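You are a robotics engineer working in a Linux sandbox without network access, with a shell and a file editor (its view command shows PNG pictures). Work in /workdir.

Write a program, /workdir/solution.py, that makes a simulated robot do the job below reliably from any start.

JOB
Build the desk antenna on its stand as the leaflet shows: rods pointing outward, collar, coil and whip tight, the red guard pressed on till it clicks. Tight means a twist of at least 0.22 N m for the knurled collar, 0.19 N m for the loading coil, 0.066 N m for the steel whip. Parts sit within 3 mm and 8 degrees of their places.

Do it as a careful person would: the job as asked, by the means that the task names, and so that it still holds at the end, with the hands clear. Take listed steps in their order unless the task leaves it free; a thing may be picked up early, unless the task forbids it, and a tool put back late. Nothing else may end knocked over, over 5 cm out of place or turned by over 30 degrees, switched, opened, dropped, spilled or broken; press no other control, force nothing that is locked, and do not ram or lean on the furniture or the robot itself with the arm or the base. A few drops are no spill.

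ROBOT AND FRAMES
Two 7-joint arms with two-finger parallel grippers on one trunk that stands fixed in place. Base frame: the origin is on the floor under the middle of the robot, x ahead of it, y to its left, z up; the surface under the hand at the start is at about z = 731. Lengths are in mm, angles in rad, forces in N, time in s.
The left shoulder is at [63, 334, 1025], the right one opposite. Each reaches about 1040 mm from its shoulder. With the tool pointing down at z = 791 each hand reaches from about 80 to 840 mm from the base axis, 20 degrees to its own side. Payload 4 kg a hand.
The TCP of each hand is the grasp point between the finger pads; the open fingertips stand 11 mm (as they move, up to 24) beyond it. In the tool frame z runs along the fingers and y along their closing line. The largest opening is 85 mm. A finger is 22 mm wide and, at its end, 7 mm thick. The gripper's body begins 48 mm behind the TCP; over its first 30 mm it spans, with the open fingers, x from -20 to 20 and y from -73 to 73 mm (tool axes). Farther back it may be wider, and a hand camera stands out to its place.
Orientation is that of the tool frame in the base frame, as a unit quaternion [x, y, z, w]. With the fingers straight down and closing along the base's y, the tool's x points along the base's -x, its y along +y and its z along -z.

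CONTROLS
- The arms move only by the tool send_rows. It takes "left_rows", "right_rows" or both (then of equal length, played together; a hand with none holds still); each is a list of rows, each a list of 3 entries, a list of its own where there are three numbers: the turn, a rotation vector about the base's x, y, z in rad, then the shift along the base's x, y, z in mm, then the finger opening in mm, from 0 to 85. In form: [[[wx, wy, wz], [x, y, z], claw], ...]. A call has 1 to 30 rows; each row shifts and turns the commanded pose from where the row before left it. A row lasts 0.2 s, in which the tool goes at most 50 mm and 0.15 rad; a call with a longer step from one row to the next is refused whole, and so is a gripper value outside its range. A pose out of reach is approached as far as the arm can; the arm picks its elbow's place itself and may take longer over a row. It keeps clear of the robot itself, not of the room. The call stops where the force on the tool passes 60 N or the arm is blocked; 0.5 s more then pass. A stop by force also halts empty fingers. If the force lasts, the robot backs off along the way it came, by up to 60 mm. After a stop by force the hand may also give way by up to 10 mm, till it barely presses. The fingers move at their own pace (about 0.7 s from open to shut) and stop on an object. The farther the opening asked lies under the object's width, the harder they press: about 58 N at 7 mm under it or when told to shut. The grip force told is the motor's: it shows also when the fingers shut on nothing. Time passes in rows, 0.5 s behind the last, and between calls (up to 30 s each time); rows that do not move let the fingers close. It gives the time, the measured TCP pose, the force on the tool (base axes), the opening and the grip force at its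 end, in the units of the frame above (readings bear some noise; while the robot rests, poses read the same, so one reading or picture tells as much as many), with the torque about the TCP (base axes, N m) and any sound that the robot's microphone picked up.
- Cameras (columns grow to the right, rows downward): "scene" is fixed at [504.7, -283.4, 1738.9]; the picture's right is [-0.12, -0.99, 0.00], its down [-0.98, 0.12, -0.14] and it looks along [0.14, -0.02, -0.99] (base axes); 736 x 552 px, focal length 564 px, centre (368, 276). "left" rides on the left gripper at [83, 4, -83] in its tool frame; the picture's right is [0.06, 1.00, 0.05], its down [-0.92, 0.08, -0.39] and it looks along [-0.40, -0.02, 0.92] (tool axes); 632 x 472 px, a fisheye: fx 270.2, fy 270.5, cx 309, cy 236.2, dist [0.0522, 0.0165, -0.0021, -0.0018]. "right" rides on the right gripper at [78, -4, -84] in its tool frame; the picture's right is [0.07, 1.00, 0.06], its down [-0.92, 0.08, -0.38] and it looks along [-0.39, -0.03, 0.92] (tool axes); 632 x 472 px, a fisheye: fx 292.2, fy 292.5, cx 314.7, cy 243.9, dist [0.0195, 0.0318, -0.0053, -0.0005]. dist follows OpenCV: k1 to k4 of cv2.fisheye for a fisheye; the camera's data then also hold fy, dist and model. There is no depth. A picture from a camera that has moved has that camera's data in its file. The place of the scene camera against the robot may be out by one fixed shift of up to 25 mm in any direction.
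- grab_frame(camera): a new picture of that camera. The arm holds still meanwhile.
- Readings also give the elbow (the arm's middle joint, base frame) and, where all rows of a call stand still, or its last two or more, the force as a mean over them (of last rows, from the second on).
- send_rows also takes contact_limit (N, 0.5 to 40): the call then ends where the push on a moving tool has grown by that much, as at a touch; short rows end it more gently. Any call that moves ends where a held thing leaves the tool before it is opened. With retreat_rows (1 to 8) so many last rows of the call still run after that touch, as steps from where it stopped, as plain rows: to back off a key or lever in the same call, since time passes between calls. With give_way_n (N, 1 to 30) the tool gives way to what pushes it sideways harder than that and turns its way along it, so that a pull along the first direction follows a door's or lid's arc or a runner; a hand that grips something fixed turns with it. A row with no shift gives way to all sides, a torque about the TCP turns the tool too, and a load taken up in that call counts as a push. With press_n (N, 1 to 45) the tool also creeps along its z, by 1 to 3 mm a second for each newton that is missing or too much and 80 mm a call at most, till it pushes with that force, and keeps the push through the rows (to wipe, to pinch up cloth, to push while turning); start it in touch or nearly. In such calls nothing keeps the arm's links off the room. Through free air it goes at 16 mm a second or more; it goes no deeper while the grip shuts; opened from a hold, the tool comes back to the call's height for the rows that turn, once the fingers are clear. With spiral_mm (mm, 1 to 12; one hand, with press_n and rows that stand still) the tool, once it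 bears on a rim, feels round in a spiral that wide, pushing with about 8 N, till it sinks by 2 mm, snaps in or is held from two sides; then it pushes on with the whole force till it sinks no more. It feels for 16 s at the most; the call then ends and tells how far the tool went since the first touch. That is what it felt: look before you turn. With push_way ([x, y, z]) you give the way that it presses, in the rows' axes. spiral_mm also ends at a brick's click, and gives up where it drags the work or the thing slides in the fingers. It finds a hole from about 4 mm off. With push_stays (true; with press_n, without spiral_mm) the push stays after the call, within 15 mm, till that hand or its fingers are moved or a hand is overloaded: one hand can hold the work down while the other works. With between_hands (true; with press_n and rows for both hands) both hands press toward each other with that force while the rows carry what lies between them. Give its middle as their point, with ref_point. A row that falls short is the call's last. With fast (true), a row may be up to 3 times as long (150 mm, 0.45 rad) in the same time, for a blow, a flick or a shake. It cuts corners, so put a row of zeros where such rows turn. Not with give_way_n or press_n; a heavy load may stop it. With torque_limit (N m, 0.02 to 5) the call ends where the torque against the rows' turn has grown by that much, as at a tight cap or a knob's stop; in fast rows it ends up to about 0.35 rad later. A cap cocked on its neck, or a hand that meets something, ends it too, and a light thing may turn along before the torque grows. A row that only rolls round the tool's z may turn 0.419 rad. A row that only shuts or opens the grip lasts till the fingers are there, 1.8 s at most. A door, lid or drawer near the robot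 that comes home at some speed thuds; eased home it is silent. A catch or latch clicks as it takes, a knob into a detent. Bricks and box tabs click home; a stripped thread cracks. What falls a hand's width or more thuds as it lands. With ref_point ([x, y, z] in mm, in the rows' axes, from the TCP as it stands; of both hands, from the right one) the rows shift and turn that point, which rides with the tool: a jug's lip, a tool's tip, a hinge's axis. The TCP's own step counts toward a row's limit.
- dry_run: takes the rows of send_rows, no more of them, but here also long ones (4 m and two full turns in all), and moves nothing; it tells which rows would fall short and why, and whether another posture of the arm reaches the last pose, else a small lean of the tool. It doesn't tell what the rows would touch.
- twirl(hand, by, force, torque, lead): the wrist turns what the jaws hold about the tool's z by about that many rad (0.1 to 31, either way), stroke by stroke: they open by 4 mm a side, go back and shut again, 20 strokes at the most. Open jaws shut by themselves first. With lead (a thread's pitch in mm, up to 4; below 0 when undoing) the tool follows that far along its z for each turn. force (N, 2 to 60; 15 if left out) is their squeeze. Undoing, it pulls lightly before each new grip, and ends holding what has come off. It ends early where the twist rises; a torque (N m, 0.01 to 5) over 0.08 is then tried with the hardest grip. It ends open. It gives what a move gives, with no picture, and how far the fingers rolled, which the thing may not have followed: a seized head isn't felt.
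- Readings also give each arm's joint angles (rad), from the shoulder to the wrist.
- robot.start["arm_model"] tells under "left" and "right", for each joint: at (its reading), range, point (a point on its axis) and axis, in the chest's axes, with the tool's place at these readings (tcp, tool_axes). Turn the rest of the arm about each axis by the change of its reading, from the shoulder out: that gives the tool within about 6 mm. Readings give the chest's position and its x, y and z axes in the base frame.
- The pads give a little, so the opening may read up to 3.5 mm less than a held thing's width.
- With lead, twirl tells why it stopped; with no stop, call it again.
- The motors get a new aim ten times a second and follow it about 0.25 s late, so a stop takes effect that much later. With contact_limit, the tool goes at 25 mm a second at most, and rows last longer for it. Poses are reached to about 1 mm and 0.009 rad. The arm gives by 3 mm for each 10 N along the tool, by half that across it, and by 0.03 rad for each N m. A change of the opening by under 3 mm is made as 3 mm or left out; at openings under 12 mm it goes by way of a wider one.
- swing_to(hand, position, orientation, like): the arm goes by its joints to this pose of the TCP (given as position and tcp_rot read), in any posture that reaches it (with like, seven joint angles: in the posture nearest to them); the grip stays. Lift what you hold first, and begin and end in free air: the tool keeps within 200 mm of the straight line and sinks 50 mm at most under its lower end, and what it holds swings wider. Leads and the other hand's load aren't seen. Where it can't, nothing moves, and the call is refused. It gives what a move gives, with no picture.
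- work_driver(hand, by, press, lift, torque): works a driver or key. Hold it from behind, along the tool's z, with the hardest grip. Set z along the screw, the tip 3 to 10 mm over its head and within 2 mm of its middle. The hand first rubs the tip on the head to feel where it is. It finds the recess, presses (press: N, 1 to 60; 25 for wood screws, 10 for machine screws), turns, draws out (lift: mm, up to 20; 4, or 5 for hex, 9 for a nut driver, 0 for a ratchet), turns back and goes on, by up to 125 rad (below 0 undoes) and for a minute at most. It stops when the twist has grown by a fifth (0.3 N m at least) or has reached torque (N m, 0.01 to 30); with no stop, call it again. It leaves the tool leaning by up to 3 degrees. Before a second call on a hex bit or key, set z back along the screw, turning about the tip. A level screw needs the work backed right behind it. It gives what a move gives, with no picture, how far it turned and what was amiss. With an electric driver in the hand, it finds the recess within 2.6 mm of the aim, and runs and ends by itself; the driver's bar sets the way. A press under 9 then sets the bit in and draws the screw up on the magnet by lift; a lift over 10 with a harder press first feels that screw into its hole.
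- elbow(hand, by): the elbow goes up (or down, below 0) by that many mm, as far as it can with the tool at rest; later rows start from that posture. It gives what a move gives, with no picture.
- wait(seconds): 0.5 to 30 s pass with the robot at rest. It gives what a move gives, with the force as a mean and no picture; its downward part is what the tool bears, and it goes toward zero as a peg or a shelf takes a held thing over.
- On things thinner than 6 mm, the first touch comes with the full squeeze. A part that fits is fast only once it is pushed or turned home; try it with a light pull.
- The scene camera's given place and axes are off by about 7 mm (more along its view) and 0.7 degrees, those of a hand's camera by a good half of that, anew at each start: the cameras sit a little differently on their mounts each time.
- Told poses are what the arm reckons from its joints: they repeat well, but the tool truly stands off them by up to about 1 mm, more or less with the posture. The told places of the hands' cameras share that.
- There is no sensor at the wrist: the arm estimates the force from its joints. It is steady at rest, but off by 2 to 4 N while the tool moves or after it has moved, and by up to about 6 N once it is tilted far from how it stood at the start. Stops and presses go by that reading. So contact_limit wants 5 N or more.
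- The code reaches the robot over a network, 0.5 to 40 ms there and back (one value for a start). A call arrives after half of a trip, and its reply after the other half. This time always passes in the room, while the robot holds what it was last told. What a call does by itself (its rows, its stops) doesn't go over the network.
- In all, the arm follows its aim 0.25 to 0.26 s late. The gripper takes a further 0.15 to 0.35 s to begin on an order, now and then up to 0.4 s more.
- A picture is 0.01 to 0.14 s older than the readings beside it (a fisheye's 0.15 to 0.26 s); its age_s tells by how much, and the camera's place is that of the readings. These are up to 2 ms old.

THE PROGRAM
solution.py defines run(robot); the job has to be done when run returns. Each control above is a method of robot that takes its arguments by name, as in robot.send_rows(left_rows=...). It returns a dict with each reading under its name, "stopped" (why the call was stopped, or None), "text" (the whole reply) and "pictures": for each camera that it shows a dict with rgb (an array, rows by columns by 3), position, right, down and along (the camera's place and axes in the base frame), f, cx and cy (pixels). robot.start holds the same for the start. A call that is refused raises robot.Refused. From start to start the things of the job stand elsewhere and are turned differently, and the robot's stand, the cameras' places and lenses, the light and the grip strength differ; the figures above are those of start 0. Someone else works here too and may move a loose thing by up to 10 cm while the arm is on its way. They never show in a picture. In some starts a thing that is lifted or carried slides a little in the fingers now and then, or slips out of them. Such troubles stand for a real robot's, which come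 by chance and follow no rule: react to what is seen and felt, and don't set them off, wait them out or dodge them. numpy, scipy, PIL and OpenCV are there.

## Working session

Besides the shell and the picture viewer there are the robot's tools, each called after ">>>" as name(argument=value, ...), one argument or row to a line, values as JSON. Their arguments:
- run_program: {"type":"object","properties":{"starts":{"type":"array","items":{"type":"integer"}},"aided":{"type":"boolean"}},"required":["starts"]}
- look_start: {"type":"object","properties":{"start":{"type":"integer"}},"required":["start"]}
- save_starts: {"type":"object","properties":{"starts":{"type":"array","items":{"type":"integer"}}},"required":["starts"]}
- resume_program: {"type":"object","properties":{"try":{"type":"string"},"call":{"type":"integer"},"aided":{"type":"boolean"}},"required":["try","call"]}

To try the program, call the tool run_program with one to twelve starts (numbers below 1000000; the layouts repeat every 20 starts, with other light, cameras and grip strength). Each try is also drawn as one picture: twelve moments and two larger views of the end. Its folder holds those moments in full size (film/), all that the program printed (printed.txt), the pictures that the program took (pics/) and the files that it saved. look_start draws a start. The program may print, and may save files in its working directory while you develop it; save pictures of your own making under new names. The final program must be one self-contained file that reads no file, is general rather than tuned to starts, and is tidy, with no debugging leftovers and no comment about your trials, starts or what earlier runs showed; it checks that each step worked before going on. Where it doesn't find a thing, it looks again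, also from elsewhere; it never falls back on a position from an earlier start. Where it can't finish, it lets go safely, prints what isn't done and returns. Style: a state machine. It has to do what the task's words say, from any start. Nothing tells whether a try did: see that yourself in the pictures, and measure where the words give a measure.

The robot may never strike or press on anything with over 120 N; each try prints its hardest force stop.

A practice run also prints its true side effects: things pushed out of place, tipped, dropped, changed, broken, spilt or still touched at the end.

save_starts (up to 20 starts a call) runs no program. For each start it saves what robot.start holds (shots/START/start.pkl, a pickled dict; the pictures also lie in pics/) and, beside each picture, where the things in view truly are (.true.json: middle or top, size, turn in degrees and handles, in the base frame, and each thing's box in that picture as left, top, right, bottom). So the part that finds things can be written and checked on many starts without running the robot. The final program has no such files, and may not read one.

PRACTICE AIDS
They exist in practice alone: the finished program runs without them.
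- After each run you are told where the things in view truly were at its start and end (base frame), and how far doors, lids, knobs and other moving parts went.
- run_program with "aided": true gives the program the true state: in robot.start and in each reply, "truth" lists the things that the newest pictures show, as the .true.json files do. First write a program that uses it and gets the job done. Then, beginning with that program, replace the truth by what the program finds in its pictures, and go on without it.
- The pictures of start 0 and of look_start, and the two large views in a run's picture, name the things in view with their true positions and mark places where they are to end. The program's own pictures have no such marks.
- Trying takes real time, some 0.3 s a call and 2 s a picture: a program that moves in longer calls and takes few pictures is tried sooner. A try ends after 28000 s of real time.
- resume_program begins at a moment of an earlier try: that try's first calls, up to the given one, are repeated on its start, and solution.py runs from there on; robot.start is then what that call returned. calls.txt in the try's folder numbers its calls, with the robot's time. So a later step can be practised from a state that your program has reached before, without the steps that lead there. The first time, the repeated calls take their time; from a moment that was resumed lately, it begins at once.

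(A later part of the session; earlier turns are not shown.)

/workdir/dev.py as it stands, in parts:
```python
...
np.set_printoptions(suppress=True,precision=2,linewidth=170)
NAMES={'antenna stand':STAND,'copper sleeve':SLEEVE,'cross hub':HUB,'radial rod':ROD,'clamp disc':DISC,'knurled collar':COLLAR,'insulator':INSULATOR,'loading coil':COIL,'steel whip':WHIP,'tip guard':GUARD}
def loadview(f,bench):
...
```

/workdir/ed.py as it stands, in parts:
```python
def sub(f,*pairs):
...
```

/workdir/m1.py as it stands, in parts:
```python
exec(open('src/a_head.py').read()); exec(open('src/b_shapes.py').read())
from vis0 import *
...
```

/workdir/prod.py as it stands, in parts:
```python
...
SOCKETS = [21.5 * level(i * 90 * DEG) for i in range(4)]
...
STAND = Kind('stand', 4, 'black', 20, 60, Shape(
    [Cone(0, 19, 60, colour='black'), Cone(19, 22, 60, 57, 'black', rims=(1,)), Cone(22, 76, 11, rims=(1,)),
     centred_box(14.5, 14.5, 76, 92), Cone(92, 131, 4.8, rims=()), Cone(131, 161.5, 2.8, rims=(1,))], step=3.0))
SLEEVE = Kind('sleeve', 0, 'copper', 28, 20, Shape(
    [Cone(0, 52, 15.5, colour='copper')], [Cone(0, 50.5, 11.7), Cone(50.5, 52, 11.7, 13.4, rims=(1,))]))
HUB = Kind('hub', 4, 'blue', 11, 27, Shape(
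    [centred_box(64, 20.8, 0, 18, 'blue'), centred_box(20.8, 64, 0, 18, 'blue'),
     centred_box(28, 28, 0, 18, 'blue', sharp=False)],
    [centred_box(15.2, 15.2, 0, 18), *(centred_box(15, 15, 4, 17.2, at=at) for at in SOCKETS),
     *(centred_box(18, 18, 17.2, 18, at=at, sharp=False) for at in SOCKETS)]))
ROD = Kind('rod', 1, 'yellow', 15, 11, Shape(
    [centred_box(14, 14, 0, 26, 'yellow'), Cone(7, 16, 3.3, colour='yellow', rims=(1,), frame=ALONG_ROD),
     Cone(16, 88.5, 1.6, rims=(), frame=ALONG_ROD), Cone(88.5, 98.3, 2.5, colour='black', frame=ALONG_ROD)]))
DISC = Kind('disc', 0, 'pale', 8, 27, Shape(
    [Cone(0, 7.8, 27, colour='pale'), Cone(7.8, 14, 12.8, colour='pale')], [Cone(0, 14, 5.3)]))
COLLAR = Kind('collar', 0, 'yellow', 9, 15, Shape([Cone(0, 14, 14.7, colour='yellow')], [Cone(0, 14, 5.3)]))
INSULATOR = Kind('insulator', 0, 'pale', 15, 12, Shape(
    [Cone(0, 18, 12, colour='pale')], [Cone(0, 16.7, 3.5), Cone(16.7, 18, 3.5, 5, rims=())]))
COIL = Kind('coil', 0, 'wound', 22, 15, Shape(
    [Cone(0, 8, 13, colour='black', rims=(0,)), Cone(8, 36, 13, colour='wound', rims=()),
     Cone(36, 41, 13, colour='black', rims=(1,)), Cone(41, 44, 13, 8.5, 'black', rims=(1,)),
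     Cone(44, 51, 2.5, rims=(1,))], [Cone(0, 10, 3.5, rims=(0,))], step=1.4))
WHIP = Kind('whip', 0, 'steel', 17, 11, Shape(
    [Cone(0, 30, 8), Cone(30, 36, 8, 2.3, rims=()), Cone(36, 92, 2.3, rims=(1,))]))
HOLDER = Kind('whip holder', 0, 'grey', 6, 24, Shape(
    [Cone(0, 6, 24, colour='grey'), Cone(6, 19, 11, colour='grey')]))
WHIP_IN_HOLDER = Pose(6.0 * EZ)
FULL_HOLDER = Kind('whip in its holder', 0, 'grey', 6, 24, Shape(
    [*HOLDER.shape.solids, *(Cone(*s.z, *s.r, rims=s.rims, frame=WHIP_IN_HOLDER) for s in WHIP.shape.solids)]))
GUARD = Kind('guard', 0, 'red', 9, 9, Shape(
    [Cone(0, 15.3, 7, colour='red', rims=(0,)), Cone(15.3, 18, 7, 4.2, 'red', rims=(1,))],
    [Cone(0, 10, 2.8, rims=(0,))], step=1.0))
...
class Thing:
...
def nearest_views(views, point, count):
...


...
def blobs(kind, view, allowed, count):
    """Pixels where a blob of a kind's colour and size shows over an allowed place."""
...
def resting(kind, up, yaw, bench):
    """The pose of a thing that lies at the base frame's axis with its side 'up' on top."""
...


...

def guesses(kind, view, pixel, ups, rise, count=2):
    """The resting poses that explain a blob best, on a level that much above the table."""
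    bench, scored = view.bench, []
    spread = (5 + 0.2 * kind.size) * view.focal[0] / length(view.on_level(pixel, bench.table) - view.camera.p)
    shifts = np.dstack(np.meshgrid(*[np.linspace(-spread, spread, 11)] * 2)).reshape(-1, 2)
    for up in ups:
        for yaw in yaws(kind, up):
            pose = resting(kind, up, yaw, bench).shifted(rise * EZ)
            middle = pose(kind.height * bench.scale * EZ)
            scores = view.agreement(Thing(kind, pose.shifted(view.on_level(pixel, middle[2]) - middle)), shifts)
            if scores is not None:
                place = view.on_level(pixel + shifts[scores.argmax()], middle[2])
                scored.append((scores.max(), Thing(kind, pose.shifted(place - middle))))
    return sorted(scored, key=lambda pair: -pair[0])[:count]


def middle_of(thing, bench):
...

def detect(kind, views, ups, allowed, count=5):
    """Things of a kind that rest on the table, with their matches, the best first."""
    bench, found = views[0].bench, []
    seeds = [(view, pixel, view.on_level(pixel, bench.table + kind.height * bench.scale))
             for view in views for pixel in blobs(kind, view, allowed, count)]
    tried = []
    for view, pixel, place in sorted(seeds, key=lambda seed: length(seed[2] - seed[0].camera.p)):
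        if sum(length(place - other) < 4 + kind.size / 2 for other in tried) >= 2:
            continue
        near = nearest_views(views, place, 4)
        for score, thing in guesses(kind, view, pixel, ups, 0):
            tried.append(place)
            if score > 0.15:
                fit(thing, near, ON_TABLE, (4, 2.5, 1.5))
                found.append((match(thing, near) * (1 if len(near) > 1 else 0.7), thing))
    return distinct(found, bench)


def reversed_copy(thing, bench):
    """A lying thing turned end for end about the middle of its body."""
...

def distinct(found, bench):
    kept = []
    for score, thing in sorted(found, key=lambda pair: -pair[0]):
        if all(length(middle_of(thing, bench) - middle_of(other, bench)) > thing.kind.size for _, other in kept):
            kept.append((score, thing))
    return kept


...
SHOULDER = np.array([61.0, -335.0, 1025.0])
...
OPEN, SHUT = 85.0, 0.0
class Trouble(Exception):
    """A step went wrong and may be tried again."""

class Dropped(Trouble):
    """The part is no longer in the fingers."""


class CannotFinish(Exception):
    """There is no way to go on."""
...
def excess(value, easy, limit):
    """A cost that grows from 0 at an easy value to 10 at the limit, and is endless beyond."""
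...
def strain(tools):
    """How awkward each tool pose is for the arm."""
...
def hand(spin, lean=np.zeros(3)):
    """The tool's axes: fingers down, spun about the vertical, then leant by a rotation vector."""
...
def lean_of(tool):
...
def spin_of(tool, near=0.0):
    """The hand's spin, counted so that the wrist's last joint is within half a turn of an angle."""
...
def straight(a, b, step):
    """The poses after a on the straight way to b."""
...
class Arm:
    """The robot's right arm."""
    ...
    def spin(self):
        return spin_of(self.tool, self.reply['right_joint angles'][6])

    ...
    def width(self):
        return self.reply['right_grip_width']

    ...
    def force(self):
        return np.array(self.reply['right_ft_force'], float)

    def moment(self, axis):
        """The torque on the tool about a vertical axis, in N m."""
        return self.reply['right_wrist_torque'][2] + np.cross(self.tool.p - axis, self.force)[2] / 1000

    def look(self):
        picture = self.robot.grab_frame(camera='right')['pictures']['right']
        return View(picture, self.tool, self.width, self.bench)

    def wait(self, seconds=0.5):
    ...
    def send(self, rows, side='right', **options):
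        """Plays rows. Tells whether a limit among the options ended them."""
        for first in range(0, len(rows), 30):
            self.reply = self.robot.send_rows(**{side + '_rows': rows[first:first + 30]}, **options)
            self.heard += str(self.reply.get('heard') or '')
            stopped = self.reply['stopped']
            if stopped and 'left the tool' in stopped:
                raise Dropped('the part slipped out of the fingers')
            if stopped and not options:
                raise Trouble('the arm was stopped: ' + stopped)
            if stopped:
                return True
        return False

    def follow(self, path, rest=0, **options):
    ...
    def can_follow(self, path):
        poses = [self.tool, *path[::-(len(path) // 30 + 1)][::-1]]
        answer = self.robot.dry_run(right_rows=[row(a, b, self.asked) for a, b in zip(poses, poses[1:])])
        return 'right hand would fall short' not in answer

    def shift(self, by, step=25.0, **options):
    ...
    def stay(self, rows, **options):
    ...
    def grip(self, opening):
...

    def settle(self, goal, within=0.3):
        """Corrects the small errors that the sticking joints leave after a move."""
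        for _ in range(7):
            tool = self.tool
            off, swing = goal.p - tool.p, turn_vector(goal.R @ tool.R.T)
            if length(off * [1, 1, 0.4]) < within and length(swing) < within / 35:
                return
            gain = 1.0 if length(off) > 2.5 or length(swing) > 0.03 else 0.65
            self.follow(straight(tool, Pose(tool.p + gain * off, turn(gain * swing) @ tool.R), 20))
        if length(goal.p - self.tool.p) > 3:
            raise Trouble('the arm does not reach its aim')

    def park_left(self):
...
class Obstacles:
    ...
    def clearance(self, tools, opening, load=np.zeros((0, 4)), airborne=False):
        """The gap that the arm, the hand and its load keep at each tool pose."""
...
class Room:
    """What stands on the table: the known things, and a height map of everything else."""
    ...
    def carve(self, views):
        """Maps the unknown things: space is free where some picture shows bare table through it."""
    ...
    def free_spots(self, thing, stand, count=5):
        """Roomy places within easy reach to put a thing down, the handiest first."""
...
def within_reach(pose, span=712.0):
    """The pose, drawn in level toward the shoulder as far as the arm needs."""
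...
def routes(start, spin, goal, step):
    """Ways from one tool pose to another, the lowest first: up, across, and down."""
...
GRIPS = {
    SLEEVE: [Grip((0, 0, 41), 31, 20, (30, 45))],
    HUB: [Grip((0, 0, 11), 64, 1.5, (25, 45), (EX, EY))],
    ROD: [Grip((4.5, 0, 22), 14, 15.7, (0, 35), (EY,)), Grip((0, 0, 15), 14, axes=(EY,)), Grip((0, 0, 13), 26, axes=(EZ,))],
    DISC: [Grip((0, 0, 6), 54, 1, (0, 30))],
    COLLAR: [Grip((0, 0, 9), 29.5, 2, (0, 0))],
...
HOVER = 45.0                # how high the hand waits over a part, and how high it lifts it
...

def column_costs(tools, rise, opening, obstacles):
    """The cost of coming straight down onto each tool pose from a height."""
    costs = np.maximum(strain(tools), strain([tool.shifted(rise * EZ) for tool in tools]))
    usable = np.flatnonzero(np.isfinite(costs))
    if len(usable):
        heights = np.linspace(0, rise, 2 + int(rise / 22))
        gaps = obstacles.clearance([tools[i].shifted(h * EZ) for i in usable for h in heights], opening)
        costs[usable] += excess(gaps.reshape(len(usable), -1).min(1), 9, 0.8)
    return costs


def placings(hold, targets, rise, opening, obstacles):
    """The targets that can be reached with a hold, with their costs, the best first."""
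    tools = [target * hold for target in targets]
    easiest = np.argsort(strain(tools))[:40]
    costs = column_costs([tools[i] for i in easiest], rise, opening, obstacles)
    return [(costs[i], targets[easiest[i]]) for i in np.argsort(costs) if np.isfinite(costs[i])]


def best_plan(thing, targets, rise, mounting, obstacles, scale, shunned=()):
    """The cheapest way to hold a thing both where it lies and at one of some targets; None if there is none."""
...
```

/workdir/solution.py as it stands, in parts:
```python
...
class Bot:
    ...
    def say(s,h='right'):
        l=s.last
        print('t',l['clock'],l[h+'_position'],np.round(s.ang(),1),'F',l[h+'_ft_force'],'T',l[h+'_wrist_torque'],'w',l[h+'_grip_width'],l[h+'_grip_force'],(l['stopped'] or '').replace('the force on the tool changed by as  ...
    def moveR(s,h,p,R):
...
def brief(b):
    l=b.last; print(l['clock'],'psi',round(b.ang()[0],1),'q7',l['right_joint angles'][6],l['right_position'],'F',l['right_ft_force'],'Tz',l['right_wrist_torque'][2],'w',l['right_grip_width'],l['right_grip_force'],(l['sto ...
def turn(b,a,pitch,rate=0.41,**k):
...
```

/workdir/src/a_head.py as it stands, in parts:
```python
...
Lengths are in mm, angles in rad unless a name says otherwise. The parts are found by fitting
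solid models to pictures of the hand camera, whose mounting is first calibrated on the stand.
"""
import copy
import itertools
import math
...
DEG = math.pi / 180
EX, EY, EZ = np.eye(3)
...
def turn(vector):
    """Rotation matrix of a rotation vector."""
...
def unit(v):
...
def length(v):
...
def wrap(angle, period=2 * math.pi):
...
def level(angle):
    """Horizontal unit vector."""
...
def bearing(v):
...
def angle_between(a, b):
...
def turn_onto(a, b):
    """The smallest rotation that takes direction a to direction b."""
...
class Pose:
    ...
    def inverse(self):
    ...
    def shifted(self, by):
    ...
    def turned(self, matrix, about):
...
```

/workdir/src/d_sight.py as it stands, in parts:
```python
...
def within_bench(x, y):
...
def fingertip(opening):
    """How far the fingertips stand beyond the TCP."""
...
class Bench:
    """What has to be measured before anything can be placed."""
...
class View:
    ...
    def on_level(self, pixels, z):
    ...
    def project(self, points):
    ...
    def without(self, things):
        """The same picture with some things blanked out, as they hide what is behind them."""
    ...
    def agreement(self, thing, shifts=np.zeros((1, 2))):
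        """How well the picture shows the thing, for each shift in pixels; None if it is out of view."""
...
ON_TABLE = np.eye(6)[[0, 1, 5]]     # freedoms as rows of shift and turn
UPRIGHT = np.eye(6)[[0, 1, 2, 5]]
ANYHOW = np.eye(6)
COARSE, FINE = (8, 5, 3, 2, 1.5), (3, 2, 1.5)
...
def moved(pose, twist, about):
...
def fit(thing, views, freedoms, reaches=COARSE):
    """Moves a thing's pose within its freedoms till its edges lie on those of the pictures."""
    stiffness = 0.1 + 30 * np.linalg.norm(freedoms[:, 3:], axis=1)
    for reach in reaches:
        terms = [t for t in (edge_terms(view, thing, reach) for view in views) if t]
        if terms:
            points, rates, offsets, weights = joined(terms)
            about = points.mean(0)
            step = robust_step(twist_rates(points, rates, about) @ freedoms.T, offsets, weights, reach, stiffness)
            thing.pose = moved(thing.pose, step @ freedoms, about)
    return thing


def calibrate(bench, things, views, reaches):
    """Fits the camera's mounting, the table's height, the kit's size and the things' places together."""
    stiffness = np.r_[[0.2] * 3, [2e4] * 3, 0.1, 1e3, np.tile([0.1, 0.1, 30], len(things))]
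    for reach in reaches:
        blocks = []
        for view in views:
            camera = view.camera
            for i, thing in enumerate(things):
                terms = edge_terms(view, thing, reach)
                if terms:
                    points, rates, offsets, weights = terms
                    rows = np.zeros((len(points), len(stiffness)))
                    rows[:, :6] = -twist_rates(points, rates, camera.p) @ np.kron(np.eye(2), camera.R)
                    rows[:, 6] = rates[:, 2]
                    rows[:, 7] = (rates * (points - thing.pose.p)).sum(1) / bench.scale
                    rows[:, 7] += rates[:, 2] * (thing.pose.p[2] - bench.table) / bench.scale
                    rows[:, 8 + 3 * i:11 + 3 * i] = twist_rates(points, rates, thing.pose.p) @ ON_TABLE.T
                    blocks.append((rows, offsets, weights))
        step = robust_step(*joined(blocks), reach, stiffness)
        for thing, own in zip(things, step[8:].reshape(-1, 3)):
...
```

```bash
cd /workdir && cat > src/i_job.py <<'E'

# ---------------------------------------------------------------- the job

@dataclass(frozen=True)
class Step:
    """A step of the leaflet. Heights are those of the part's foot over the table, at the nominal size."""
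    kind: Kind
    ledges: tuple           # where it may catch on its way down; the first is the top of what takes it
    seat: float
    travel: float = 0.0     # how far above its seat it may stop before it is screwed or pressed
    pitch: float = 0.0
    tight: float = 0.0      # the least twist in N m


STEPS = [
    Step(SLEEVE, (162, 92, 76), 22),
    Step(HUB, (162, 92), 76),
    *[Step(ROD, (94,), 80)] * 4,
    Step(DISC, (162, 132), 106),
    Step(COLLAR, (162, 132), 120, travel=10.5, pitch=1.5, tight=0.22),
    Step(INSULATOR, (162,), 134),
    Step(COIL, (162,), 152, travel=7.5, pitch=1.0, tight=0.19),
    Step(WHIP, (203,), 196, travel=5.0, pitch=0.8, tight=0.066),
    Step(GUARD, (288,), 277, travel=9.0),
]
TWIST_MARGIN = 1.7          # screws are turned this much tighter than they have to be
SURVEY = [(430, -720, 0), (450, -400, 0), (450, -60, 0), (640, 0, 23), (640, -270, 23), (640, -530, 23), (620, -780, 23)]
SEEN = 0.22                 # the least match of a thing that is really there
TRIES = 10                  # how often one step may go wrong

State = Enum('State', 'SURVEY CALIBRATE FIND CHOOSE PICK SET_DOWN CARRY INSERT SCREW PRESS RELEASE '
                      'RECOVER SEARCH WITHDRAW DONE')


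class Builder:
    """The state machine. Each state is the method of its name, which returns the next state."""

    def __init__(self, robot):
        self.bench = Bench()
        self.arm, self.room = Arm(robot, self.bench), Room(self.bench)
        self.views = []
        self.stand, self.loose, self.mounted = None, [], []
        self.part = self.plan = self.hold = None
        self.mounting = False
        self.unsure = []            # lying parts whose ends have not been told apart yet
        self.put_aside = []
        self.shunned = []           # holds that failed on the part in hand
        self.troubles = 0

    @property
    def step(self):
        return STEPS[min(len(self.mounted), len(STEPS) - 1)]

    @property
    def scale(self):
        return self.bench.scale

    def run(self):
        state = State.SURVEY
        while state is not State.DONE:
            try:
                state = getattr(self, state.name.lower())()
            except (Trouble, self.arm.robot.Refused) as trouble:
                self.troubles += 1
                print(f'{self.step.kind.name}, {state.name.lower()}: {trouble}')
                if self.troubles > TRIES:
                    raise CannotFinish(str(trouble))
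                if self.part and state is not State.WITHDRAW:
                    state = State.RECOVER

    # ------------------------------------------------------------ moving and looking

    def travel(self, goal, opening=None):
        """Takes the hand, with what it holds, to a pose by the lowest way that is free."""
        arm, start = self.arm, self.arm.tool
        obstacles, load = self.room.obstacles(self.hold and self.part), np.zeros((0, 4))
        if self.hold:
            points = self.hold.inverse()(self.part.kind.shape.hull * self.scale)
            points = points[np.unique(np.round(points / 7), axis=0, return_index=True)[1]]
            load = np.column_stack([points, np.ones(len(points))])
        widest = max(arm.width, opening or 0)
        least = min(0.8, obstacles.clearance([start, goal], widest, load, True).min() - 0.5)

        def apart(pose, end):
            return length((pose.p - end.p)[:2]) + 40 * length(pose.R - end.R)

        def spare(poses):
            gaps = obstacles.clearance(poses, widest, load, True)
            return gaps, gaps - [min(12, least + 0.15 * min(apart(pose, start), apart(pose, goal))) for pose in poses]

        for path in routes(start, arm.spin, goal, 32 if self.hold else 48):
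            gaps, left = spare([start, *path])
            if left.min() < 0:
                continue
            tight = [pose for a, b, gap in zip([start, *path], path, np.minimum(gaps[1:], gaps[:-1])) if gap < 29
                     for pose in straight(a, b, 7)]
            if (not tight or spare(tight)[1].min() >= 0) and arm.can_follow(path):
                arm.asked = arm.asked if opening is None else opening
                arm.follow(path, rest=2)
                return
        raise Trouble('no free way for the arm')

    def look_at(self, point, distance, side=EZ):
        """A picture of a point from about that far off on one side of it."""
        camera, ray = np.array([80.0, 0, -84]), unit(np.array([-0.2, 0, 1]))
        leans = [np.zeros(3), *(angle * DEG * level(way * DEG) for angle in (12, 25, 40) for way in range(0, 360, 45))]
        axes = [hand(spin * DEG, lean) for spin in range(0, 360, 30) for lean in leans]
        tools = [Pose(point - R @ (camera + ray * distance * far), R) for far in (1, 1.3, 1.7, 2.4) for R in axes]
        costs = strain(tools) + [25 * angle_between(-tool.R @ ray, side) ** 2 - 4 * -tool.R[2, 2]
                                 + 8 * length(tool(camera) - point) / distance
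                                 + 0.5 * length(tool.R - self.arm.tool.R) for tool in tools]
        order = np.argsort(costs)[:400]
        gaps = self.room.obstacles().clearance([tools[i] for i in order], OPEN, airborne=True)
        costs = costs[order] + excess(gaps, 29, 10)
        for i in np.argsort(costs)[:24:8]:
            if np.isfinite(costs[i]):
                with contextlib.suppress(NoWay):
                    self.travel(tools[order[i]], None if self.hold else OPEN)
                    return self.arm.look()
        raise NoWay('no free place to look from')

    def nominal(self, height):
        return self.bench.table + height * self.scale

    # ------------------------------------------------------------ getting to know the bench

    def survey(self):
        self.arm.park_left()
        for back in (0, 60):
            for x, y, lean in SURVEY:
                self.travel(Pose(np.array([x - back, y + back, 1000.0]), hand(0, -lean * DEG * EY)), OPEN)
                self.views.append(self.arm.look())
            found = find_stand(self.views)
            if found:
                self.stand = found
                self.room.things = [found]
                return State.CALIBRATE
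        raise CannotFinish('the stand was not found')

    def calibrate(self):
        """Looks at the stand with the hand spun and leant, which shows how the camera is mounted."""
        outward = bearing(self.stand.pose.p - SHOULDER)
        above = self.stand.pose.p + (162 * self.scale + 50) * EZ - 20 * level(outward)
        for spin, lean, way in ((-110, 0, 0), (-90, 27, 180), (-30, 0, 0), (0, 30, -90), (50, 0, 0), (90, 27, 0), (150, 0, 0)):
            R = hand(outward + spin * DEG, lean * DEG * level(outward + way * DEG))
            with contextlib.suppress(NoWay):
                self.travel(within_reach(Pose(above - 2 * lean * unit(R[:, 2] * [1, 1, 0]), R), 690))
                self.views.append(self.arm.look())
        calibrate(self.bench, [self.stand], self.views, (12, 9, 6, 4, 3))
        square_up(self.stand, self.views)
        if match(self.stand, self.views) < SEEN:
            raise CannotFinish('the camera could not be calibrated on the stand')
        return State.FIND

    def vacant(self, points):
        """Which points lie on the bench and not on a known thing."""
        free = within_bench(points[:, 0], points[:, 1])
        for thing in self.room.things:
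            free &= np.linalg.norm((points - middle_of(thing, self.bench))[:, :2], axis=1) > thing.kind.size + 3
        return free

    def find(self):
        wanted = [HUB, SLEEVE, COLLAR, ROD, ROD, ROD, ROD, COIL, GUARD, FULL_HOLDER, DISC, INSULATOR]
        views, self.room.things = self.views, [self.stand]
        for again in (False, True):
            if again and wanted:
                self.room.carve(self.views)
                views = list(self.sweep(np.array([550, -400, self.bench.table]), 650))
            for kind in dict.fromkeys(wanted):
                ups = rests(kind) if again else [EX] if kind in (COIL, GUARD) else [EZ]
                found = detect(kind, views, ups, self.vacant, 3 + wanted.count(kind))
                kit = np.mean([thing.pose.p for thing in self.room.things], 0)
                found = [(score - length(thing.pose.p - kit) ** 2 / 1e6 * (kind is INSULATOR), thing)
                         for score, thing in found if score > SEEN + 0.08 * (kind.colour == 'pale')]
                for _, thing in sorted(found, key=lambda pair: -pair[0])[:wanted.count(kind)]:
                    wanted.remove(kind)
                    self.room.things.append(thing)
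        self.unsure = [thing for thing in self.room.things if thing.kind in (COIL, GUARD)]
        calibrate(self.bench, [thing for thing in self.room.things if thing not in self.unsure], self.views, (4, 3, 2, 1.5))
        square_up(self.stand, self.views)
        for holder in [thing for thing in self.room.things if thing.kind is FULL_HOLDER]:
            holder.kind = HOLDER
            self.room.things.append(Thing(WHIP, holder.pose.shifted(WHIP_IN_HOLDER.p * self.scale)))
        self.loose = [thing for thing in self.room.things if thing.kind in GRIPS]
        self.room.carve(self.views)
        return State.CHOOSE

    def sweep(self, around, radius):
        """Pictures of the bench within some distance of a point, the nearest first."""
        points = [np.array([x, y, self.bench.table]) for x in (380, 580, 780) for y in range(-900, 200, 200)]
        points = [point for point in points if length(point - around) < radius]
        while points:
            around = points.pop(int(np.argmin([length(point - around) for point in points])))
            with contextlib.suppress(NoWay):
                yield self.look_at(around, 260)

    def tell_ends(self, thing):
        """A close look shows which end of a lying part is its top."""
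        self.part = thing
        views = [self.look_at(middle_of(thing, self.bench), 135)]
        orient(thing, views, ON_TABLE)
        if match(thing, views) < SEEN:
            raise Trouble(f'the {thing.kind.name} is no longer where it was')
        self.unsure.remove(thing)

    # ------------------------------------------------------------ choosing the next move

    def seats(self, step):
        """The poses in which a part is in its place."""
        if step.kind is ROD:
            hub = self.mounted[1].pose
            sockets = [hub * Pose((socket + 4 * EZ) * self.scale, turn(bearing(socket) * EZ)) for socket in SOCKETS]
            return [pose for pose in sockets if all(length(pose.p - rod.pose.p) > 10 for rod in self.mounted[2:])]
        count = step.kind.folds or 24
        return [self.stand.pose * Pose(step.seat * self.scale * EZ, turn(2 * math.pi * i / count * EZ)) for i in range(count)]

    def rise(self, step):
        """How far the hand goes straight up from a mounted part."""
        return self.scale * max(step.ledges[0] - step.seat, step.kind.shape.high[2] - max(GRIPS[step.kind][0].floor, 0)) + 12

    def plan_mounting(self, thing, also=()):
        step = next(step for step in STEPS if step.kind is thing.kind)
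        return best_plan(thing, self.seats(step), self.rise(step), True, self.room.obstacles(thing, also),
                         self.scale, self.shunned)

    def plan_moving(self, thing, also=()):
        """A plan to stand a part upright in a roomy place, or else to lay it there so that it can be stood up."""
        spots, obstacles = self.room.free_spots(thing, self.stand), self.room.obstacles(thing, also)
        for up in (EZ, EX) if spots and thing.pose.R[2, 2] < 0.9 else (EZ,) if spots else ():
            targets = [resting(thing.kind, up, yaw * DEG, self.bench) for yaw in range(0, 360, 20)]
            targets = [pose.shifted(spot - pose.R @ thing.kind.shape.middle * [1, 1, 0]) for spot in spots for pose in targets]
            plan = best_plan(thing, targets, HOVER, False, obstacles, self.scale, self.shunned)
            if plan:
                return plan
        return None

    def hemmed_in(self):
        """The loose parts that would be hard to get at under the rods."""
        rods = [Thing(ROD, pose) for pose in self.seats(self.step)]
        for thing in self.loose:
            if thing not in self.put_aside and length(middle_of(thing, self.bench) - self.stand.pose.p) < 170:
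                plan = self.plan_moving(thing, rods)
                if not plan or plan.cost > 9:
                    yield thing

    def choose(self):
        if len(self.mounted) == len(STEPS):
            return State.WITHDRAW
        kind = self.step.kind
        wanted = [thing for thing in self.loose if thing.kind is kind]
        if not wanted:
            self.part = Thing(kind, Pose(np.array([550, -400, self.bench.table])))
            return State.SEARCH
        first = list(self.hemmed_in()) if len(self.mounted) == 2 else []
        neighbours = sorted((thing for thing in self.loose if thing not in wanted + self.put_aside),
                            key=lambda thing: length(thing.pose.p - wanted[0].pose.p))
        for group in (*([thing] for thing in first), wanted, *([thing] for thing in neighbours[:3])):
            options = []
            for thing in group:
                if thing in self.unsure:
                    self.tell_ends(thing)
                plan = self.plan_mounting(thing) if thing.kind is kind else None
                options += [(plan.cost, True, thing, plan)] if plan else []
            for thing in group if min([np.inf, *(option[0] for option in options)]) > 10 else ():
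                plan = self.plan_moving(thing)
                options += [(plan.cost + 9 + 20 * self.put_aside.count(thing), False, thing, plan)] if plan else []
            if options:
                _, self.mounting, self.part, self.plan = min(options, key=lambda option: option[0])
                return State.PICK
        self.part = wanted[0]
        raise Trouble(f'no way to take hold of the {kind.name}')

    # ------------------------------------------------------------ taking and putting

    def held_pose(self):
        return self.arm.tool * self.hold.inverse()

    def in_front(self, thing, view):
        """The known things that are nearer to the camera than this one."""
        def distance(other):
            return length(middle_of(other, self.bench) - view.camera.p)
        return [other for other in self.room.things if other.kind not in (STAND, HOLDER) and distance(other) < distance(thing)]

    def pick(self):
        arm, part, plan = self.arm, self.part, self.plan
        self.travel((part.pose * plan.hold).shifted(HOVER * EZ), plan.opening)
        view = arm.look()
        views = [view.without(self.in_front(part, view))]
        seen = fit(Thing(part.kind, part.pose), views, ON_TABLE, (5, 3, 2, 1.5))
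        if match(seen, views) < 0.7 * SEEN or length(seen.pose.p - part.pose.p) > 4:
            raise Trouble(f'the {part.kind.name} is no longer where it was')
        part.pose = seen.pose
        grasp = part.pose * plan.hold
        self.shunned.append(plan.hold)
        arm.settle(grasp.shifted(HOVER * EZ), 1.0)
        for _ in range(2):
            if not arm.follow(straight(arm.tool, grasp, 5), contact_limit=8):
                break
        if length(grasp.p - arm.tool.p) > 3:
            raise Trouble('the hand met something on its way down')
        arm.settle(grasp, 0.5)
        arm.take(plan.width)
        self.hold = centred(part.pose.inverse() * arm.tool, plan.hold)
        self.grip_view = self.in_hand(arm.look())
        arm.shift(HOVER * EZ, 12)
        self.shunned.pop()
        return State.CARRY if self.mounting else State.SET_DOWN

    def in_hand(self, view):
        """The part's pose in the tool's frame as a picture shows it."""
        x, y, z = self.arm.tool.R.T
        across = unit(np.cross(y, self.held_pose().p - view.camera.p))
        thing = fit(Thing(self.part.kind, self.held_pose()), [view], np.array([[*across, 0, 0, 0]]))
        return self.arm.tool.inverse() * thing.pose

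    def lower(self, goal, ledges):
        """Goes straight down till the part touches something, slowly where a touch is to be expected."""
        path, drop = [self.arm.tool], self.arm.tool.p[2] - self.held_pose().p[2]
        while path[-1].p[2] - drop > goal - 2.5:
            foot = path[-1].p[2] - drop
            path.append(path[-1].shifted(-EZ * (1.2 if any(-6 < foot - z < 7 for z in (*ledges, goal)) else 5)))
        if len(path) > 1:
            self.arm.follow(path[1:], contact_limit=7)
        return self.held_pose().p[2] - goal

    def let_go(self, spare, rise):
        self.part.pose, self.hold = self.held_pose(), None
        self.arm.grip(self.plan.width + spare)
        self.arm.follow([within_reach(pose, 730) for pose in straight(self.arm.tool, self.arm.tool.shifted(rise * EZ), 15)], rest=1)

    def best_place(self, targets, rise):
        options = placings(self.hold, targets, rise, self.plan.width + 8, self.room.obstacles(self.part))
        options = options or placings(self.plan.hold, targets, rise, self.plan.width + 8, self.room.obstacles(self.part))
        if not options:
            raise Trouble('no room to put the part')
        return options[0][1]

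    def set_down(self):
        target = self.best_place(self.plan.targets, HOVER)
        self.travel((target * self.hold).shifted(30 * EZ))
        self.arm.settle((target * self.hold).shifted(20 * EZ), 0.6)
        if self.lower(target.p[2], ()) > 2:
            self.lower(target.p[2], ())
        self.let_go(16, HOVER)
        self.part.pose = target.shifted((self.part.pose.p - target.p) * [1, 1, 0])
        self.put_aside.append(self.part)
        if self.put_aside.count(self.part) > TRIES:
            raise CannotFinish(f'no good hold on the {self.part.kind.name}')
        return State.CHOOSE

    # ------------------------------------------------------------ mounting

    def locate_stand(self, view):
        """Brings the stand and what is on it to where a picture shows them. Tells whether it was near."""
        held = [Thing(self.part.kind, self.held_pose())] if self.hold else []
        views = [view.without(self.mounted + held)]
        seen = fit(Thing(STAND, self.stand.pose), views, ON_TABLE[:2], (5, 3, 2, 1.5))
        by = seen.pose.p - self.stand.pose.p
        for thing in (self.stand, *self.mounted):
            thing.pose = thing.pose.shifted(by)
        if self.step.kind is ROD:
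            fit(self.mounted[1], [view.without(self.mounted[2:] + held)], ON_TABLE, (4, 2.5, 1.5))
        return True

    def stroke(self, tool, axis, rise):
        """From which angle to which the hand can swing easily about the post."""
        angles = np.arange(-18, 19) * 10 * DEG
        tools = [tool.turned(turn(angle * EZ), axis) for angle in angles]
        costs = column_costs(tools, rise, self.plan.width + 10, self.room.obstacles(self.part))
        costs += [100 * (abs(spin_of(other) - spin_of(tool) - angle) > 1) for other, angle in zip(tools, angles)]
        first = last = 18
        while last - first < 23:
            below, above = (costs[i] if 0 <= i < len(costs) else np.inf for i in (first - 1, last + 1))
            if min(below, above) > min(costs[18], 5) + 3 and last - first >= 4:
                break
            first, last = (first - 1, last) if below < above else (first, last + 1)
        return angles[last], angles[first]

    def carry(self):
        arm, step = self.arm, self.step
        target = self.best_place(self.seats(step), self.rise(step))
        back = self.stroke(target * self.hold, target.p, self.rise(step))[0] if step.pitch else 0.0

        def hover():
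            return (target.turned(turn(back * EZ), target.p) * self.hold).shifted(((step.ledges[0] - step.seat) * self.scale + 10) * EZ)

        self.travel(hover())
        view = arm.look()
        self.slid = self.in_hand(view).p - self.grip_view.p
        self.locate_stand(view)
        target = min(self.seats(step), key=lambda seat: length(seat.R - target.R))
        arm.settle(hover())
        self.target = target
        return State.INSERT

    def insert(self):
        arm, step = self.arm, self.step
        ledges = [self.nominal(height) for height in step.ledges]
        last, stuck = np.inf, 0
        while stuck < 4:
            above = self.lower(self.target.p[2], ledges)
            if above < step.travel * self.scale + (0.8 if step.travel else 2.0):
                return State.SCREW if step.pitch else State.PRESS if step.travel else State.RELEASE
            if above > last - 1.5:
                stuck += 1
                if step.kind is HUB and stuck % 2:
                    self.wiggle(4 * stuck * DEG)
                else:
                    arm.stay(3, press_n=9, spiral_mm=2 + stuck, push_way=[0, 0, -1])
            last = above
        raise Trouble('the part does not go down into its place')

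    def wiggle(self, angle):
        """Turns the part to and fro under a light push till it sinks."""
        height = self.held_pose().p[2]
        for by in (angle, -angle, -angle, angle):
            tool, part = self.arm.tool, self.held_pose()
            self.arm.follow([tool.turned(turn(by * i / 6 * EZ), part.p) for i in range(1, 7)], press_n=6, push_way=[0, 0, -1])
            if self.held_pose().p[2] < height - 2:
                return

    def swing(self, start, angle, drop=0.0, rate=0.14, **options):
        count = math.ceil(abs(angle) / rate)
        path = [start.turned(turn(angle * i / count * EZ), self.target.p).shifted(-drop * i / count * EZ) for i in range(1, count + 1)]
        return bool(path) and self.arm.follow(path, **options)

    def twist_on_opening(self):
        """Opens the fingers. The torque that goes with that was the twist on the part."""
        arm, axis = self.arm, self.target.p
        loaded = arm.moment(axis)
        arm.grip(max(self.plan.width + 8, 14))
        free = [arm.moment(axis)]
        if loaded - free[0] > 0.4 * self.step.tight:
            for _ in range(2):
                arm.wait()
                free.append(arm.moment(axis))
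        return loaded - np.mean(free)

    def screw(self):
        arm, step, axis = self.arm, self.step, self.target.p
        seated = self.target * self.hold
        begin, end = self.stroke(seated, axis, 0)
        above = self.held_pose().p[2] - axis[2]

        def angle():
            return wrap(arm.spin - spin_of(seated) - (begin + end) / 2) + (begin + end) / 2

        def go_to(goal):
            self.swing(arm.tool, goal - angle())
            arm.settle(seated.turned(turn(goal * EZ), axis).shifted(max(above, 0) * EZ), 0.5)

        twist, stopped = 0.0, False
        while twist < 0.7 * step.tight:
            if above < -(3 + step.travel):
                raise Trouble('the thread does not take')
            if arm.asked != SHUT:
                go_to(begin)
                arm.grip(self.plan.width - 3 if self.plan.width > 10 else SHUT)
            first = angle()
            drop = min(max(above, 0), step.pitch * (first - end) / (2 * math.pi))
            self.swing(arm.tool, end - first, drop, torque_limit=0.3)
            above -= step.pitch * max(first - angle(), 0.3) / (2 * math.pi)
            twist = self.twist_on_opening()
        above = 0.0
        go_to(min(begin, 0.6))
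        for _ in range(12):
            arm.grip(SHUT)
            self.swing(arm.tool, -0.12, rate=0.06)
            if self.twist_on_opening() > TWIST_MARGIN * step.tight:
                go_to(0.0)
                return State.RELEASE
        raise Trouble('the part does not get tight')

    def press(self):
        arm = self.arm
        arm.heard = ''
        for force in (12, 22, 33, 45):
            arm.stay(6, press_n=force, push_way=[0, 0, -1])
            if 'click' in arm.heard:
                return State.RELEASE
        raise Trouble('the guard does not click')

    def release(self):
        part, step = self.part, self.step
        self.let_go(8 if step.kind is ROD else 14, self.rise(step))
        view = self.arm.look()
        seen = fit(Thing(part.kind, self.target), [view], ON_TABLE, (4, 2.5, 1.5))
        if match(seen, [view]) < 0.5 * SEEN or length(seen.pose.p - self.target.p) > 2.5:
            raise Trouble('the part does not show in its place')
        part.pose = seen.pose if step.kind is HUB else self.target
        self.loose.remove(part)
        self.mounted.append(part)
        self.part, self.shunned, self.troubles = None, [], 0
        print(f'{step.kind.name}: in place')
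        return State.CHOOSE

    # ------------------------------------------------------------ when something went wrong

    def recover(self):
        arm = self.arm
        if self.hold:
            raise CannotFinish('todo')
        arm.grip(max(arm.asked, self.plan.opening if self.plan else OPEN))
        arm.follow([within_reach(pose) for pose in straight(arm.tool, arm.tool.shifted(HOVER * EZ), 20)])
        return State.SEARCH

    def search(self):
        """Looks for the part in hand: round where it was last, then farther and farther off."""
        part, kind = self.part, self.part.kind
        for group in (self.loose, self.unsure, self.room.things):
            if part in group:
                group.remove(part)
        place = np.array([*middle_of(part, self.bench)[:2], self.bench.table])
        near = (self.look_at(place, 270, unit(EZ + 0.45 * level(bearing(place - SHOULDER) + way * DEG))) for way in (90, 180, -90))
        views, tried = [], []
        for view in itertools.chain(near, self.sweep(place, 1200)):
            views = [view.without([thing for thing in self.room.things if thing.kind in GRIPS]), *views[:3]]
            for score, thing in detect_anywhere(kind, views)[:2] if len(views) > 1 else ():
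                middle = middle_of(thing, self.bench)
                if score > 0.8 * SEEN and all(length(middle - other) > 15 for other in tried):
                    tried.append(middle)
                    if self.examine(thing):
                        part.pose = thing.pose
                        self.loose.append(part)
                        self.room.things.append(part)
                        return State.CHOOSE
        raise CannotFinish(f'the {kind.name} was not found')

    def examine(self, thing):
        """Close pictures from three sides show how a part lies. Tells whether it is really there."""
        middle = middle_of(thing, self.bench)
        others = list(self.room.things)
        self.room.things.append(thing)
        try:
            outward = bearing(middle - SHOULDER)
            views = [self.look_at(middle, 160, unit(EZ + slant * level(outward + way * DEG)))
                     for slant, way in ((0.6, 110), (0.6, -110), (0, 0))]
            views = [view.without(self.in_front(thing, view)) for view in views]
        finally:
            self.room.things = others
        return settle_pose(thing, views) > SEEN

    def withdraw(self):
        away = self.stand.pose.p + 300 * level(bearing(SHOULDER - self.stand.pose.p) + 60 * DEG)
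        self.travel(within_reach(Pose(np.array([max(away[0], 380), away[1], self.bench.table + 330]),
                                      hand(bearing(away - SHOULDER)))), OPEN)
        return State.DONE


def run(robot):
    builder = Builder(robot)
    try:
        builder.run()
        print('The antenna is built.')
    except CannotFinish as reason:
        print(f'Stopped: {reason}. Not done:', ', '.join(step.kind.name for step in STEPS[len(builder.mounted):]))
E
python3 - <<'E'
from ed import sub
sub('a_head.py',"import copy\n","import contextlib\nimport copy\n")
sub('i_job.py',"raise Trouble('no free way for the arm')","raise NoWay('no free way for the arm')")
sub('f_arm.py',
'''class Dropped(Trouble):
    """The part is no longer in the fingers."""''','''class NoWay(Trouble):
    """The arm cannot get to a pose, and has not moved."""''',
'''            if stopped and 'left the tool' in stopped:
                raise Dropped('the part slipped out of the fingers')
''','''            if stopped and 'left the tool' in stopped and self.width < 2:
                raise Trouble('the part slipped out of the fingers')
''',
"    def settle(",'''    def take(self, width):
        self.grip(SHUT)
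        if not max(width - 3.5, 2) < self.width < width + 2:
            raise Trouble(f'the fingers shut to {self.width:.0f} mm instead of {width:.0f}')

    def settle(''')
sub('h_plan.py',"def column_costs(",'''def centred(hold, planned):
    """A hold as it is once the closing pads have pushed the part to their middle and squared it."""
    centre = planned(fingertip(20) * EZ)
    hold = hold.turned(turn_onto(hold.R[:, 1], planned.R[:, 1]), centre)
    return hold.shifted(planned.R[:, 1] * ((centre - hold.p) @ planned.R[:, 1]))


def column_costs(''',
"    easiest = np.argsort(strain(tools))[:40]\n    costs = column_costs([tools[i] for i in easiest], rise, opening, obstacles)",
"    later = np.arange(len(tools)) // 24 * 0.4\n    easiest = np.argsort(strain(tools) + later)[:40]\n    costs = column_costs([tools[i] for i in easiest], rise, opening, obstacles) + later[easiest]")
sub('e_find.py',"def distinct(",'''def orient(thing, views, freedoms):
    """Fits a round part both ways round, and keeps the way that the pictures show."""
    both = [fit(one, views, freedoms) for one in (reversed_copy(thing, views[0].bench), thing)]
    judge = outline_match if thing.kind is GUARD and abs(thing.pose.R[2, 2]) < 0.7 else match
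    thing.pose = max(both, key=lambda one: judge(one, views)).pose


def rests(kind):
    """The sides of a thing that may be on top."""
    return {FULL_HOLDER: [EZ], WHIP: [EZ, EX], COIL: [EZ, EX], ROD: [EZ, EY, -EY, -EZ, EX]}.get(kind, [EZ, EX, -EZ])


def detect_anywhere(kind, views):
    """Things of a kind in any pose, from blobs of the first picture that the others show too."""
    view, bench, found = views[0], views[0].bench, []
    pixels = [blobs(kind, one, lambda points: points[:, 0] > 0, 6) for one in views]
    for pixel in pixels[0]:
        points = np.array([view.on_level(pixel, bench.table + height) for height in range(3, 220, 3)])
        misses = [np.linalg.norm(other.project(points)[:, None] - theirs, axis=2).min(1)
                  for other, theirs in zip(views[1:], pixels[1:]) if len(theirs)]
        support = sum(np.exp(-(miss / (3 + 0.3 * kind.size)) ** 2) for miss in misses) - (points[:, 2] - bench.table) / 700
        if support.max() < 0.3:
            continue
        point = points[support.argmax()]
        for score, thing in guesses(kind, view, pixel, rests(kind), point[2], 3):
            if score > 0.12:
                found.append((match(fit(thing, views, ANYHOW, (5, 3, 2)), views), thing))
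    return distinct(found, bench)


def settle_pose(thing, views):
    """Finds a part's pose in close pictures, and returns the match."""
    bench, kind = views[0].bench, thing.kind
    middle = middle_of(thing, bench)
    options = [Thing(kind, thing.pose)]
    options += [one for view in views for _, one in guesses(kind, view, view.project(middle), rests(kind), middle[2])]
    best = max((fit(one, views, ANYHOW, (10, 7, *COARSE[1:])) for one in options), key=lambda one: match(one, views))
    if kind not in (ROD, WHIP):
        orient(best, views, ANYHOW)
    if kind.folds == 0 and abs(best.pose.R[2, 2]) < 0.99:
        best.pose = best.pose * Pose(np.zeros(3), turn(bearing(best.pose.R[2]) * EZ))
    up = max([EX, EY, EZ, -EX, -EY, -EZ], key=lambda side: side @ best.pose.R[2])
    if angle_between(up, best.pose.R[2]) < 8 * DEG:
        flat = Thing(kind, best.pose.turned(turn_onto(best.pose.R @ up, EZ), middle_of(best, bench)))
        above = flat.pose(kind.shape.hull * bench.scale)[:, 2].min() - bench.table
        flat.pose = flat.pose.shifted(-above * (above < 3) * EZ)
        fit(flat, views, ON_TABLE if above < 3 else UPRIGHT, FINE)
        best = flat if match(flat, views) > 0.88 * match(best, views) else best
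    thing.pose = best.pose
    return match(thing, views)


def find_stand(views):
    """The stand, with a first measure of the table's height and the kit's size; None if it is not there."""
    bench, best = views[0].bench, (0.8 * SEEN, None, Bench())
    seeds = [(length(view.on_level(pixel, bench.table) - view.camera.p), view.on_level(pixel, bench.table + STAND.height))
             for view in views for pixel in blobs(STAND, view, lambda points: within_bench(points[:, 0], points[:, 1]), 2)]
    places = distinct([(-far, Thing(STAND, Pose(place - STAND.height * EZ))) for far, place in seeds], bench)
    for _, stand in places:
        vars(bench).update(vars(Bench()))
        near = nearest_views(views, stand.pose.p, 5)
        if len(near) > 1:
            calibrate(bench, [stand], near, (14, 10, 7, 4, 3), mount=False)
            if 0.85 < bench.scale < 1.15 and match(stand, near) > best[0]:
                best = match(stand, near), stand, copy.copy(bench)
    vars(bench).update(vars(best[2]))
    return best[1]


def square_up(stand, views):
    """Finds how the square on the post is turned."""
    near = nearest_views(views, stand.pose(84 * EZ), 8)
    options = [Thing(STAND, Pose(stand.pose.p, turn(yaw * DEG * EZ))) for yaw in range(0, 90, 6)]
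    stand.pose = fit(max(options, key=lambda one: match(one, near)), near, ON_TABLE, (2, 1.5, 1.5)).pose


def distinct(''',
'''def guesses(kind, view, pixel, ups, rise, count=2):
    """The resting poses that explain a blob best, on a level that much above the table."""''',
'''def guesses(kind, view, pixel, ups, height=0.0, count=2):
    """The resting poses that explain a blob best, on the table or higher up with their middle at a height."""''',
'''            pose = resting(kind, up, yaw, bench).shifted(rise * EZ)
            middle = pose(kind.height * bench.scale * EZ)
            scores = view.agreement(Thing(kind, pose.shifted(view.on_level(pixel, middle[2]) - middle)), shifts)
            if scores is not None:
                place = view.on_level(pixel + shifts[scores.argmax()], middle[2])''',
'''            pose = resting(kind, up, yaw, bench)
            middle = pose(kind.height * bench.scale * EZ)
            z = max(middle[2], height)
            scores = view.agreement(Thing(kind, pose.shifted(view.on_level(pixel, z) - middle)), shifts)
            if scores is not None:
                place = view.on_level(pixel + shifts[scores.argmax()], z)''',
"guesses(kind, view, pixel, ups, 0):","guesses(kind, view, pixel, ups):")
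sub('d_sight.py',"def calibrate(bench, things, views, reaches):","def calibrate(bench, things, views, reaches, mount=True):",
"    for reach in reaches:\n        blocks = []","    stiffness[:6] += 0 if mount else 1e12\n    for reach in reaches:\n        blocks = [(np.zeros((1, len(stiffness))), np.zeros(1), np.zeros(1))]")
E
cat > devtail.py <<'E'


# ======== development only
import sys,time,pickle,traceback,os
np.set_printoptions(suppress=True,precision=1,linewidth=200)
_run=run
TN={'stand':'antenna stand','sleeve':'copper sleeve','hub':'cross hub','rod':'radial rod','disc':'clamp disc','collar':'knurled collar','insulator':'insulator','coil':'loading coil','whip':'steel whip','guard':'tip guard'}
class Spy:
    def __init__(s,r):
        s.r=r; s.start=r.start; s.Refused=r.Refused; s.n=0; s.truth=r.start.get('truth') or []; s.f=open('replies.pkl','wb'); s.keep('start',{},r.start)
    def keep(s,name,k,a):
        a=dict(a); a['pictures']={c:{x:y for x,y in p.items() if x!='rgb'} for c,p in (a.get('pictures') or {}).items()}; pickle.dump((name,k,a),s.f); s.f.flush()
    def __getattr__(s,name):
        def call(**k):
            s.n+=1
            try: a=getattr(s.r,name)(**k)
            except s.Refused as e: print('  #',s.n,name,'REFUSED',e); s.keep(name,k,{'refused':str(e)}); raise
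            s.keep(name,k,a)
            if name=='grab_frame': s.truth=a.get('truth') or []; print('  #',s.n,'pic')
            elif name=='dry_run':
                if 'right hand would fall short' in a: print('  #',s.n,'SHORT',a['text'][29:200])
            else:
                o={x:y for x,y in k.items() if not x.endswith('rows') and x!='push_way'}
                ex={x[:30]:y for x,y in a.items() if not x.startswith(('left_','right_','chest','stopped','stops')) and 'joints allow' not in x and x not in('text','pictures','truth','clock')}
                print('  #',s.n,a['clock'],len(k.get('right_rows',())),*[f'{x[:7]}={y}' for x,y in o.items()],np.array(a['right_position']),'F',np.array(a['right_ft_force']),'T',a['right_wrist_torque'][2],'w',a['right_grip_width'],int(a['right_grip_force']),'q',np.array(a['right_joint angles'])[[2,4,5,6]],(a['stopped'] or '').replace('(right hand)','').split(';')[0][:110],ex or '')
            return a
        return call
def verr(B,t):
    c=t.pose(t.kind.shape.middle*B.scale); T=[x for x in B.arm.robot.truth if x['name']==TN.get(t.kind.name)]
    if not T: return ''
    x=min(T,key=lambda x:length(x['centre']-c)); return f"{t.kind.name[:4]}{c-x['centre']} y{x['yaw']:.0f} t{x['tilt']}"
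def wrapm(name,after=None):
    f=getattr(Builder,name)
    def g(B,*a,**k):
        state=name.upper() in State.__members__
        if state:
            print('>',name,B.step.kind.name,'call',B.arm.robot.n,'cpu',round(time.process_time()),'wall',round(time.time()-T0))
            if B.stand is not None and B.loose: snap(B,name)
        r=f(B,*a,**k)
        if after: print('=',name,after(B,r))
        return r
    setattr(Builder,name,g)
class P_(pickle.Pickler):
    def persistent_id(s,o):
        if isinstance(o,Kind): return [k for k,v in globals().items() if v is o][0]
        if isinstance(o,type) and globals().get(o.__name__) is o and o.__module__==__name__: return o.__name__
class U_(pickle.Unpickler):
    def persistent_load(s,i): return globals()[i]
def snap(B,name):
    os.makedirs('snap',exist_ok=True)
    if getattr(B,'_cl',None)!=id(B.room.clutter): B._cl=id(B.room.clutter); np.savez_compressed('snap/room.npz',c=B.room.clutter,b=B.room.bare)
    d={k:v for k,v in vars(B).items() if k not in('arm','room','views','_cl') and not isinstance(v,View)}
    P_(open(f'snap/{B.arm.robot.n}_{name}.pkl','wb')).dump((d,B.room.things,B.arm.asked))
def unsnap(B,f):
    d,things,asked=U_(open(f,'rb')).load(); vars(B.bench).update(vars(d.pop('bench'))); vars(B).update(d); B.room.things=things; B.arm.asked=asked
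    z=np.load(os.path.dirname(f)+'/room.npz'); B.room.clutter,B.room.bare=z['c'],z['b']
def held(B): return verr(B,Thing(B.part.kind,B.held_pose())) if B.hold else ''
AFTER={'survey':lambda B,r:(round(B.bench.table,1),round(B.scale,3),verr(B,B.stand)),
 'calibrate':lambda B,r:(B.bench.mount.p,round(B.bench.table,1),round(B.scale,3),verr(B,B.stand)),
 'find':lambda B,r:f"{B.bench.mount.p} {B.bench.table:.1f} {B.scale:.3f} yaw {bearing(B.stand.pose.R[:,0])/DEG:.1f} "+' '.join(f'{t.kind.name[:4]}{t.pose.p[:2].astype(int)}{match(t,nearest_views(B.views,t.pose.p,4)):.2f}' for t in B.room.things),
 'choose':lambda B,r:B.part and B.plan and f"{B.part.kind.name} {B.part.pose.p} mount={B.mounting} cost {B.plan.cost:.1f} lean {length(lean_of(B.part.pose*B.plan.hold))/DEG:.0f}>{length(lean_of(B.plan.targets[0]*B.plan.hold))/DEG:.0f} open+{B.plan.opening-B.plan.width:.0f}",
 'in_hand':lambda B,r:f"seen-held {r.p-B.hold.inverse().p} {held(B)}",
 'locate_stand':lambda B,r:f"{r} {B.stand.pose.p} {verr(B,B.stand)} "+(f"hub {B.mounted[1].pose.p} {bearing(B.mounted[1].pose.R[:,0])/DEG:.1f} {verr(B,B.mounted[1])}" if B.step.kind is ROD else ''),
 'lower':lambda B,r:f'above {r:.1f} {B.held_pose().p}',
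 'twist_on_opening':lambda B,r:f'{r:.3f} spin {B.arm.spin/DEG:.0f}',
 'stroke':lambda B,r:np.array(r)/DEG,
 'examine':lambda B,r:r,
 'search':lambda B,r:B.part and f'{B.part.pose.p} up {B.part.pose.R[2]*10} {verr(B,B.part)}',
 'release':lambda B,r:' '.join(verr(B,t) for t in [B.stand]+[t for t in B.mounted[:-1] if t.kind in(COLLAR,COIL)]+B.mounted[-1:])}
for _n in {s.name.lower() for s in State}-{'done'}|set(AFTER):
    if hasattr(Builder,_n): wrapm(_n,AFTER.get(_n))
_match=match
def match(t,views):
    r=_match(t,views); who=sys._getframe(1).f_code.co_name
    if who in vars(Builder): print('   match',who,t.kind.name,round(float(r),2))
    return r
RESUME=None
def run(robot):
    global T0
    T0=time.time(); out=sys.stdout; sys.stdout=open('log.txt','w',buffering=1)
    spy=Spy(robot)
    if RESUME:
        n,name=os.path.basename(RESUME)[:-4].split('_',1); spy.n=int(n)
        def survey(B): unsnap(B,RESUME); return State[name.upper()]
        Builder.survey=survey
    try: _run(spy)
    except Exception: traceback.print_exc(file=sys.stdout)
    finally: sys.stdout=out
    print(open('log.txt').read().splitlines()[-1][:150])
E
cat > build.sh <<'E'
#!/bin/sh
# build.sh -> prod.py ; build.sh dev [snapfile] -> solution.py with logging (optionally resuming) ; build.sh final -> solution.py = prod.py
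cd /workdir; cat src/[a-z]_*.py > prod.py
[ "$1" = dev ] && cat prod.py devtail.py > solution.py
[ -n "$2" ] && echo "RESUME='/workdir/$2'" >> solution.py
[ "$1" = final ] && cp prod.py solution.py
python3 -c "import prod,solution"
E
./build.sh dev
```

```text
(no output)
```

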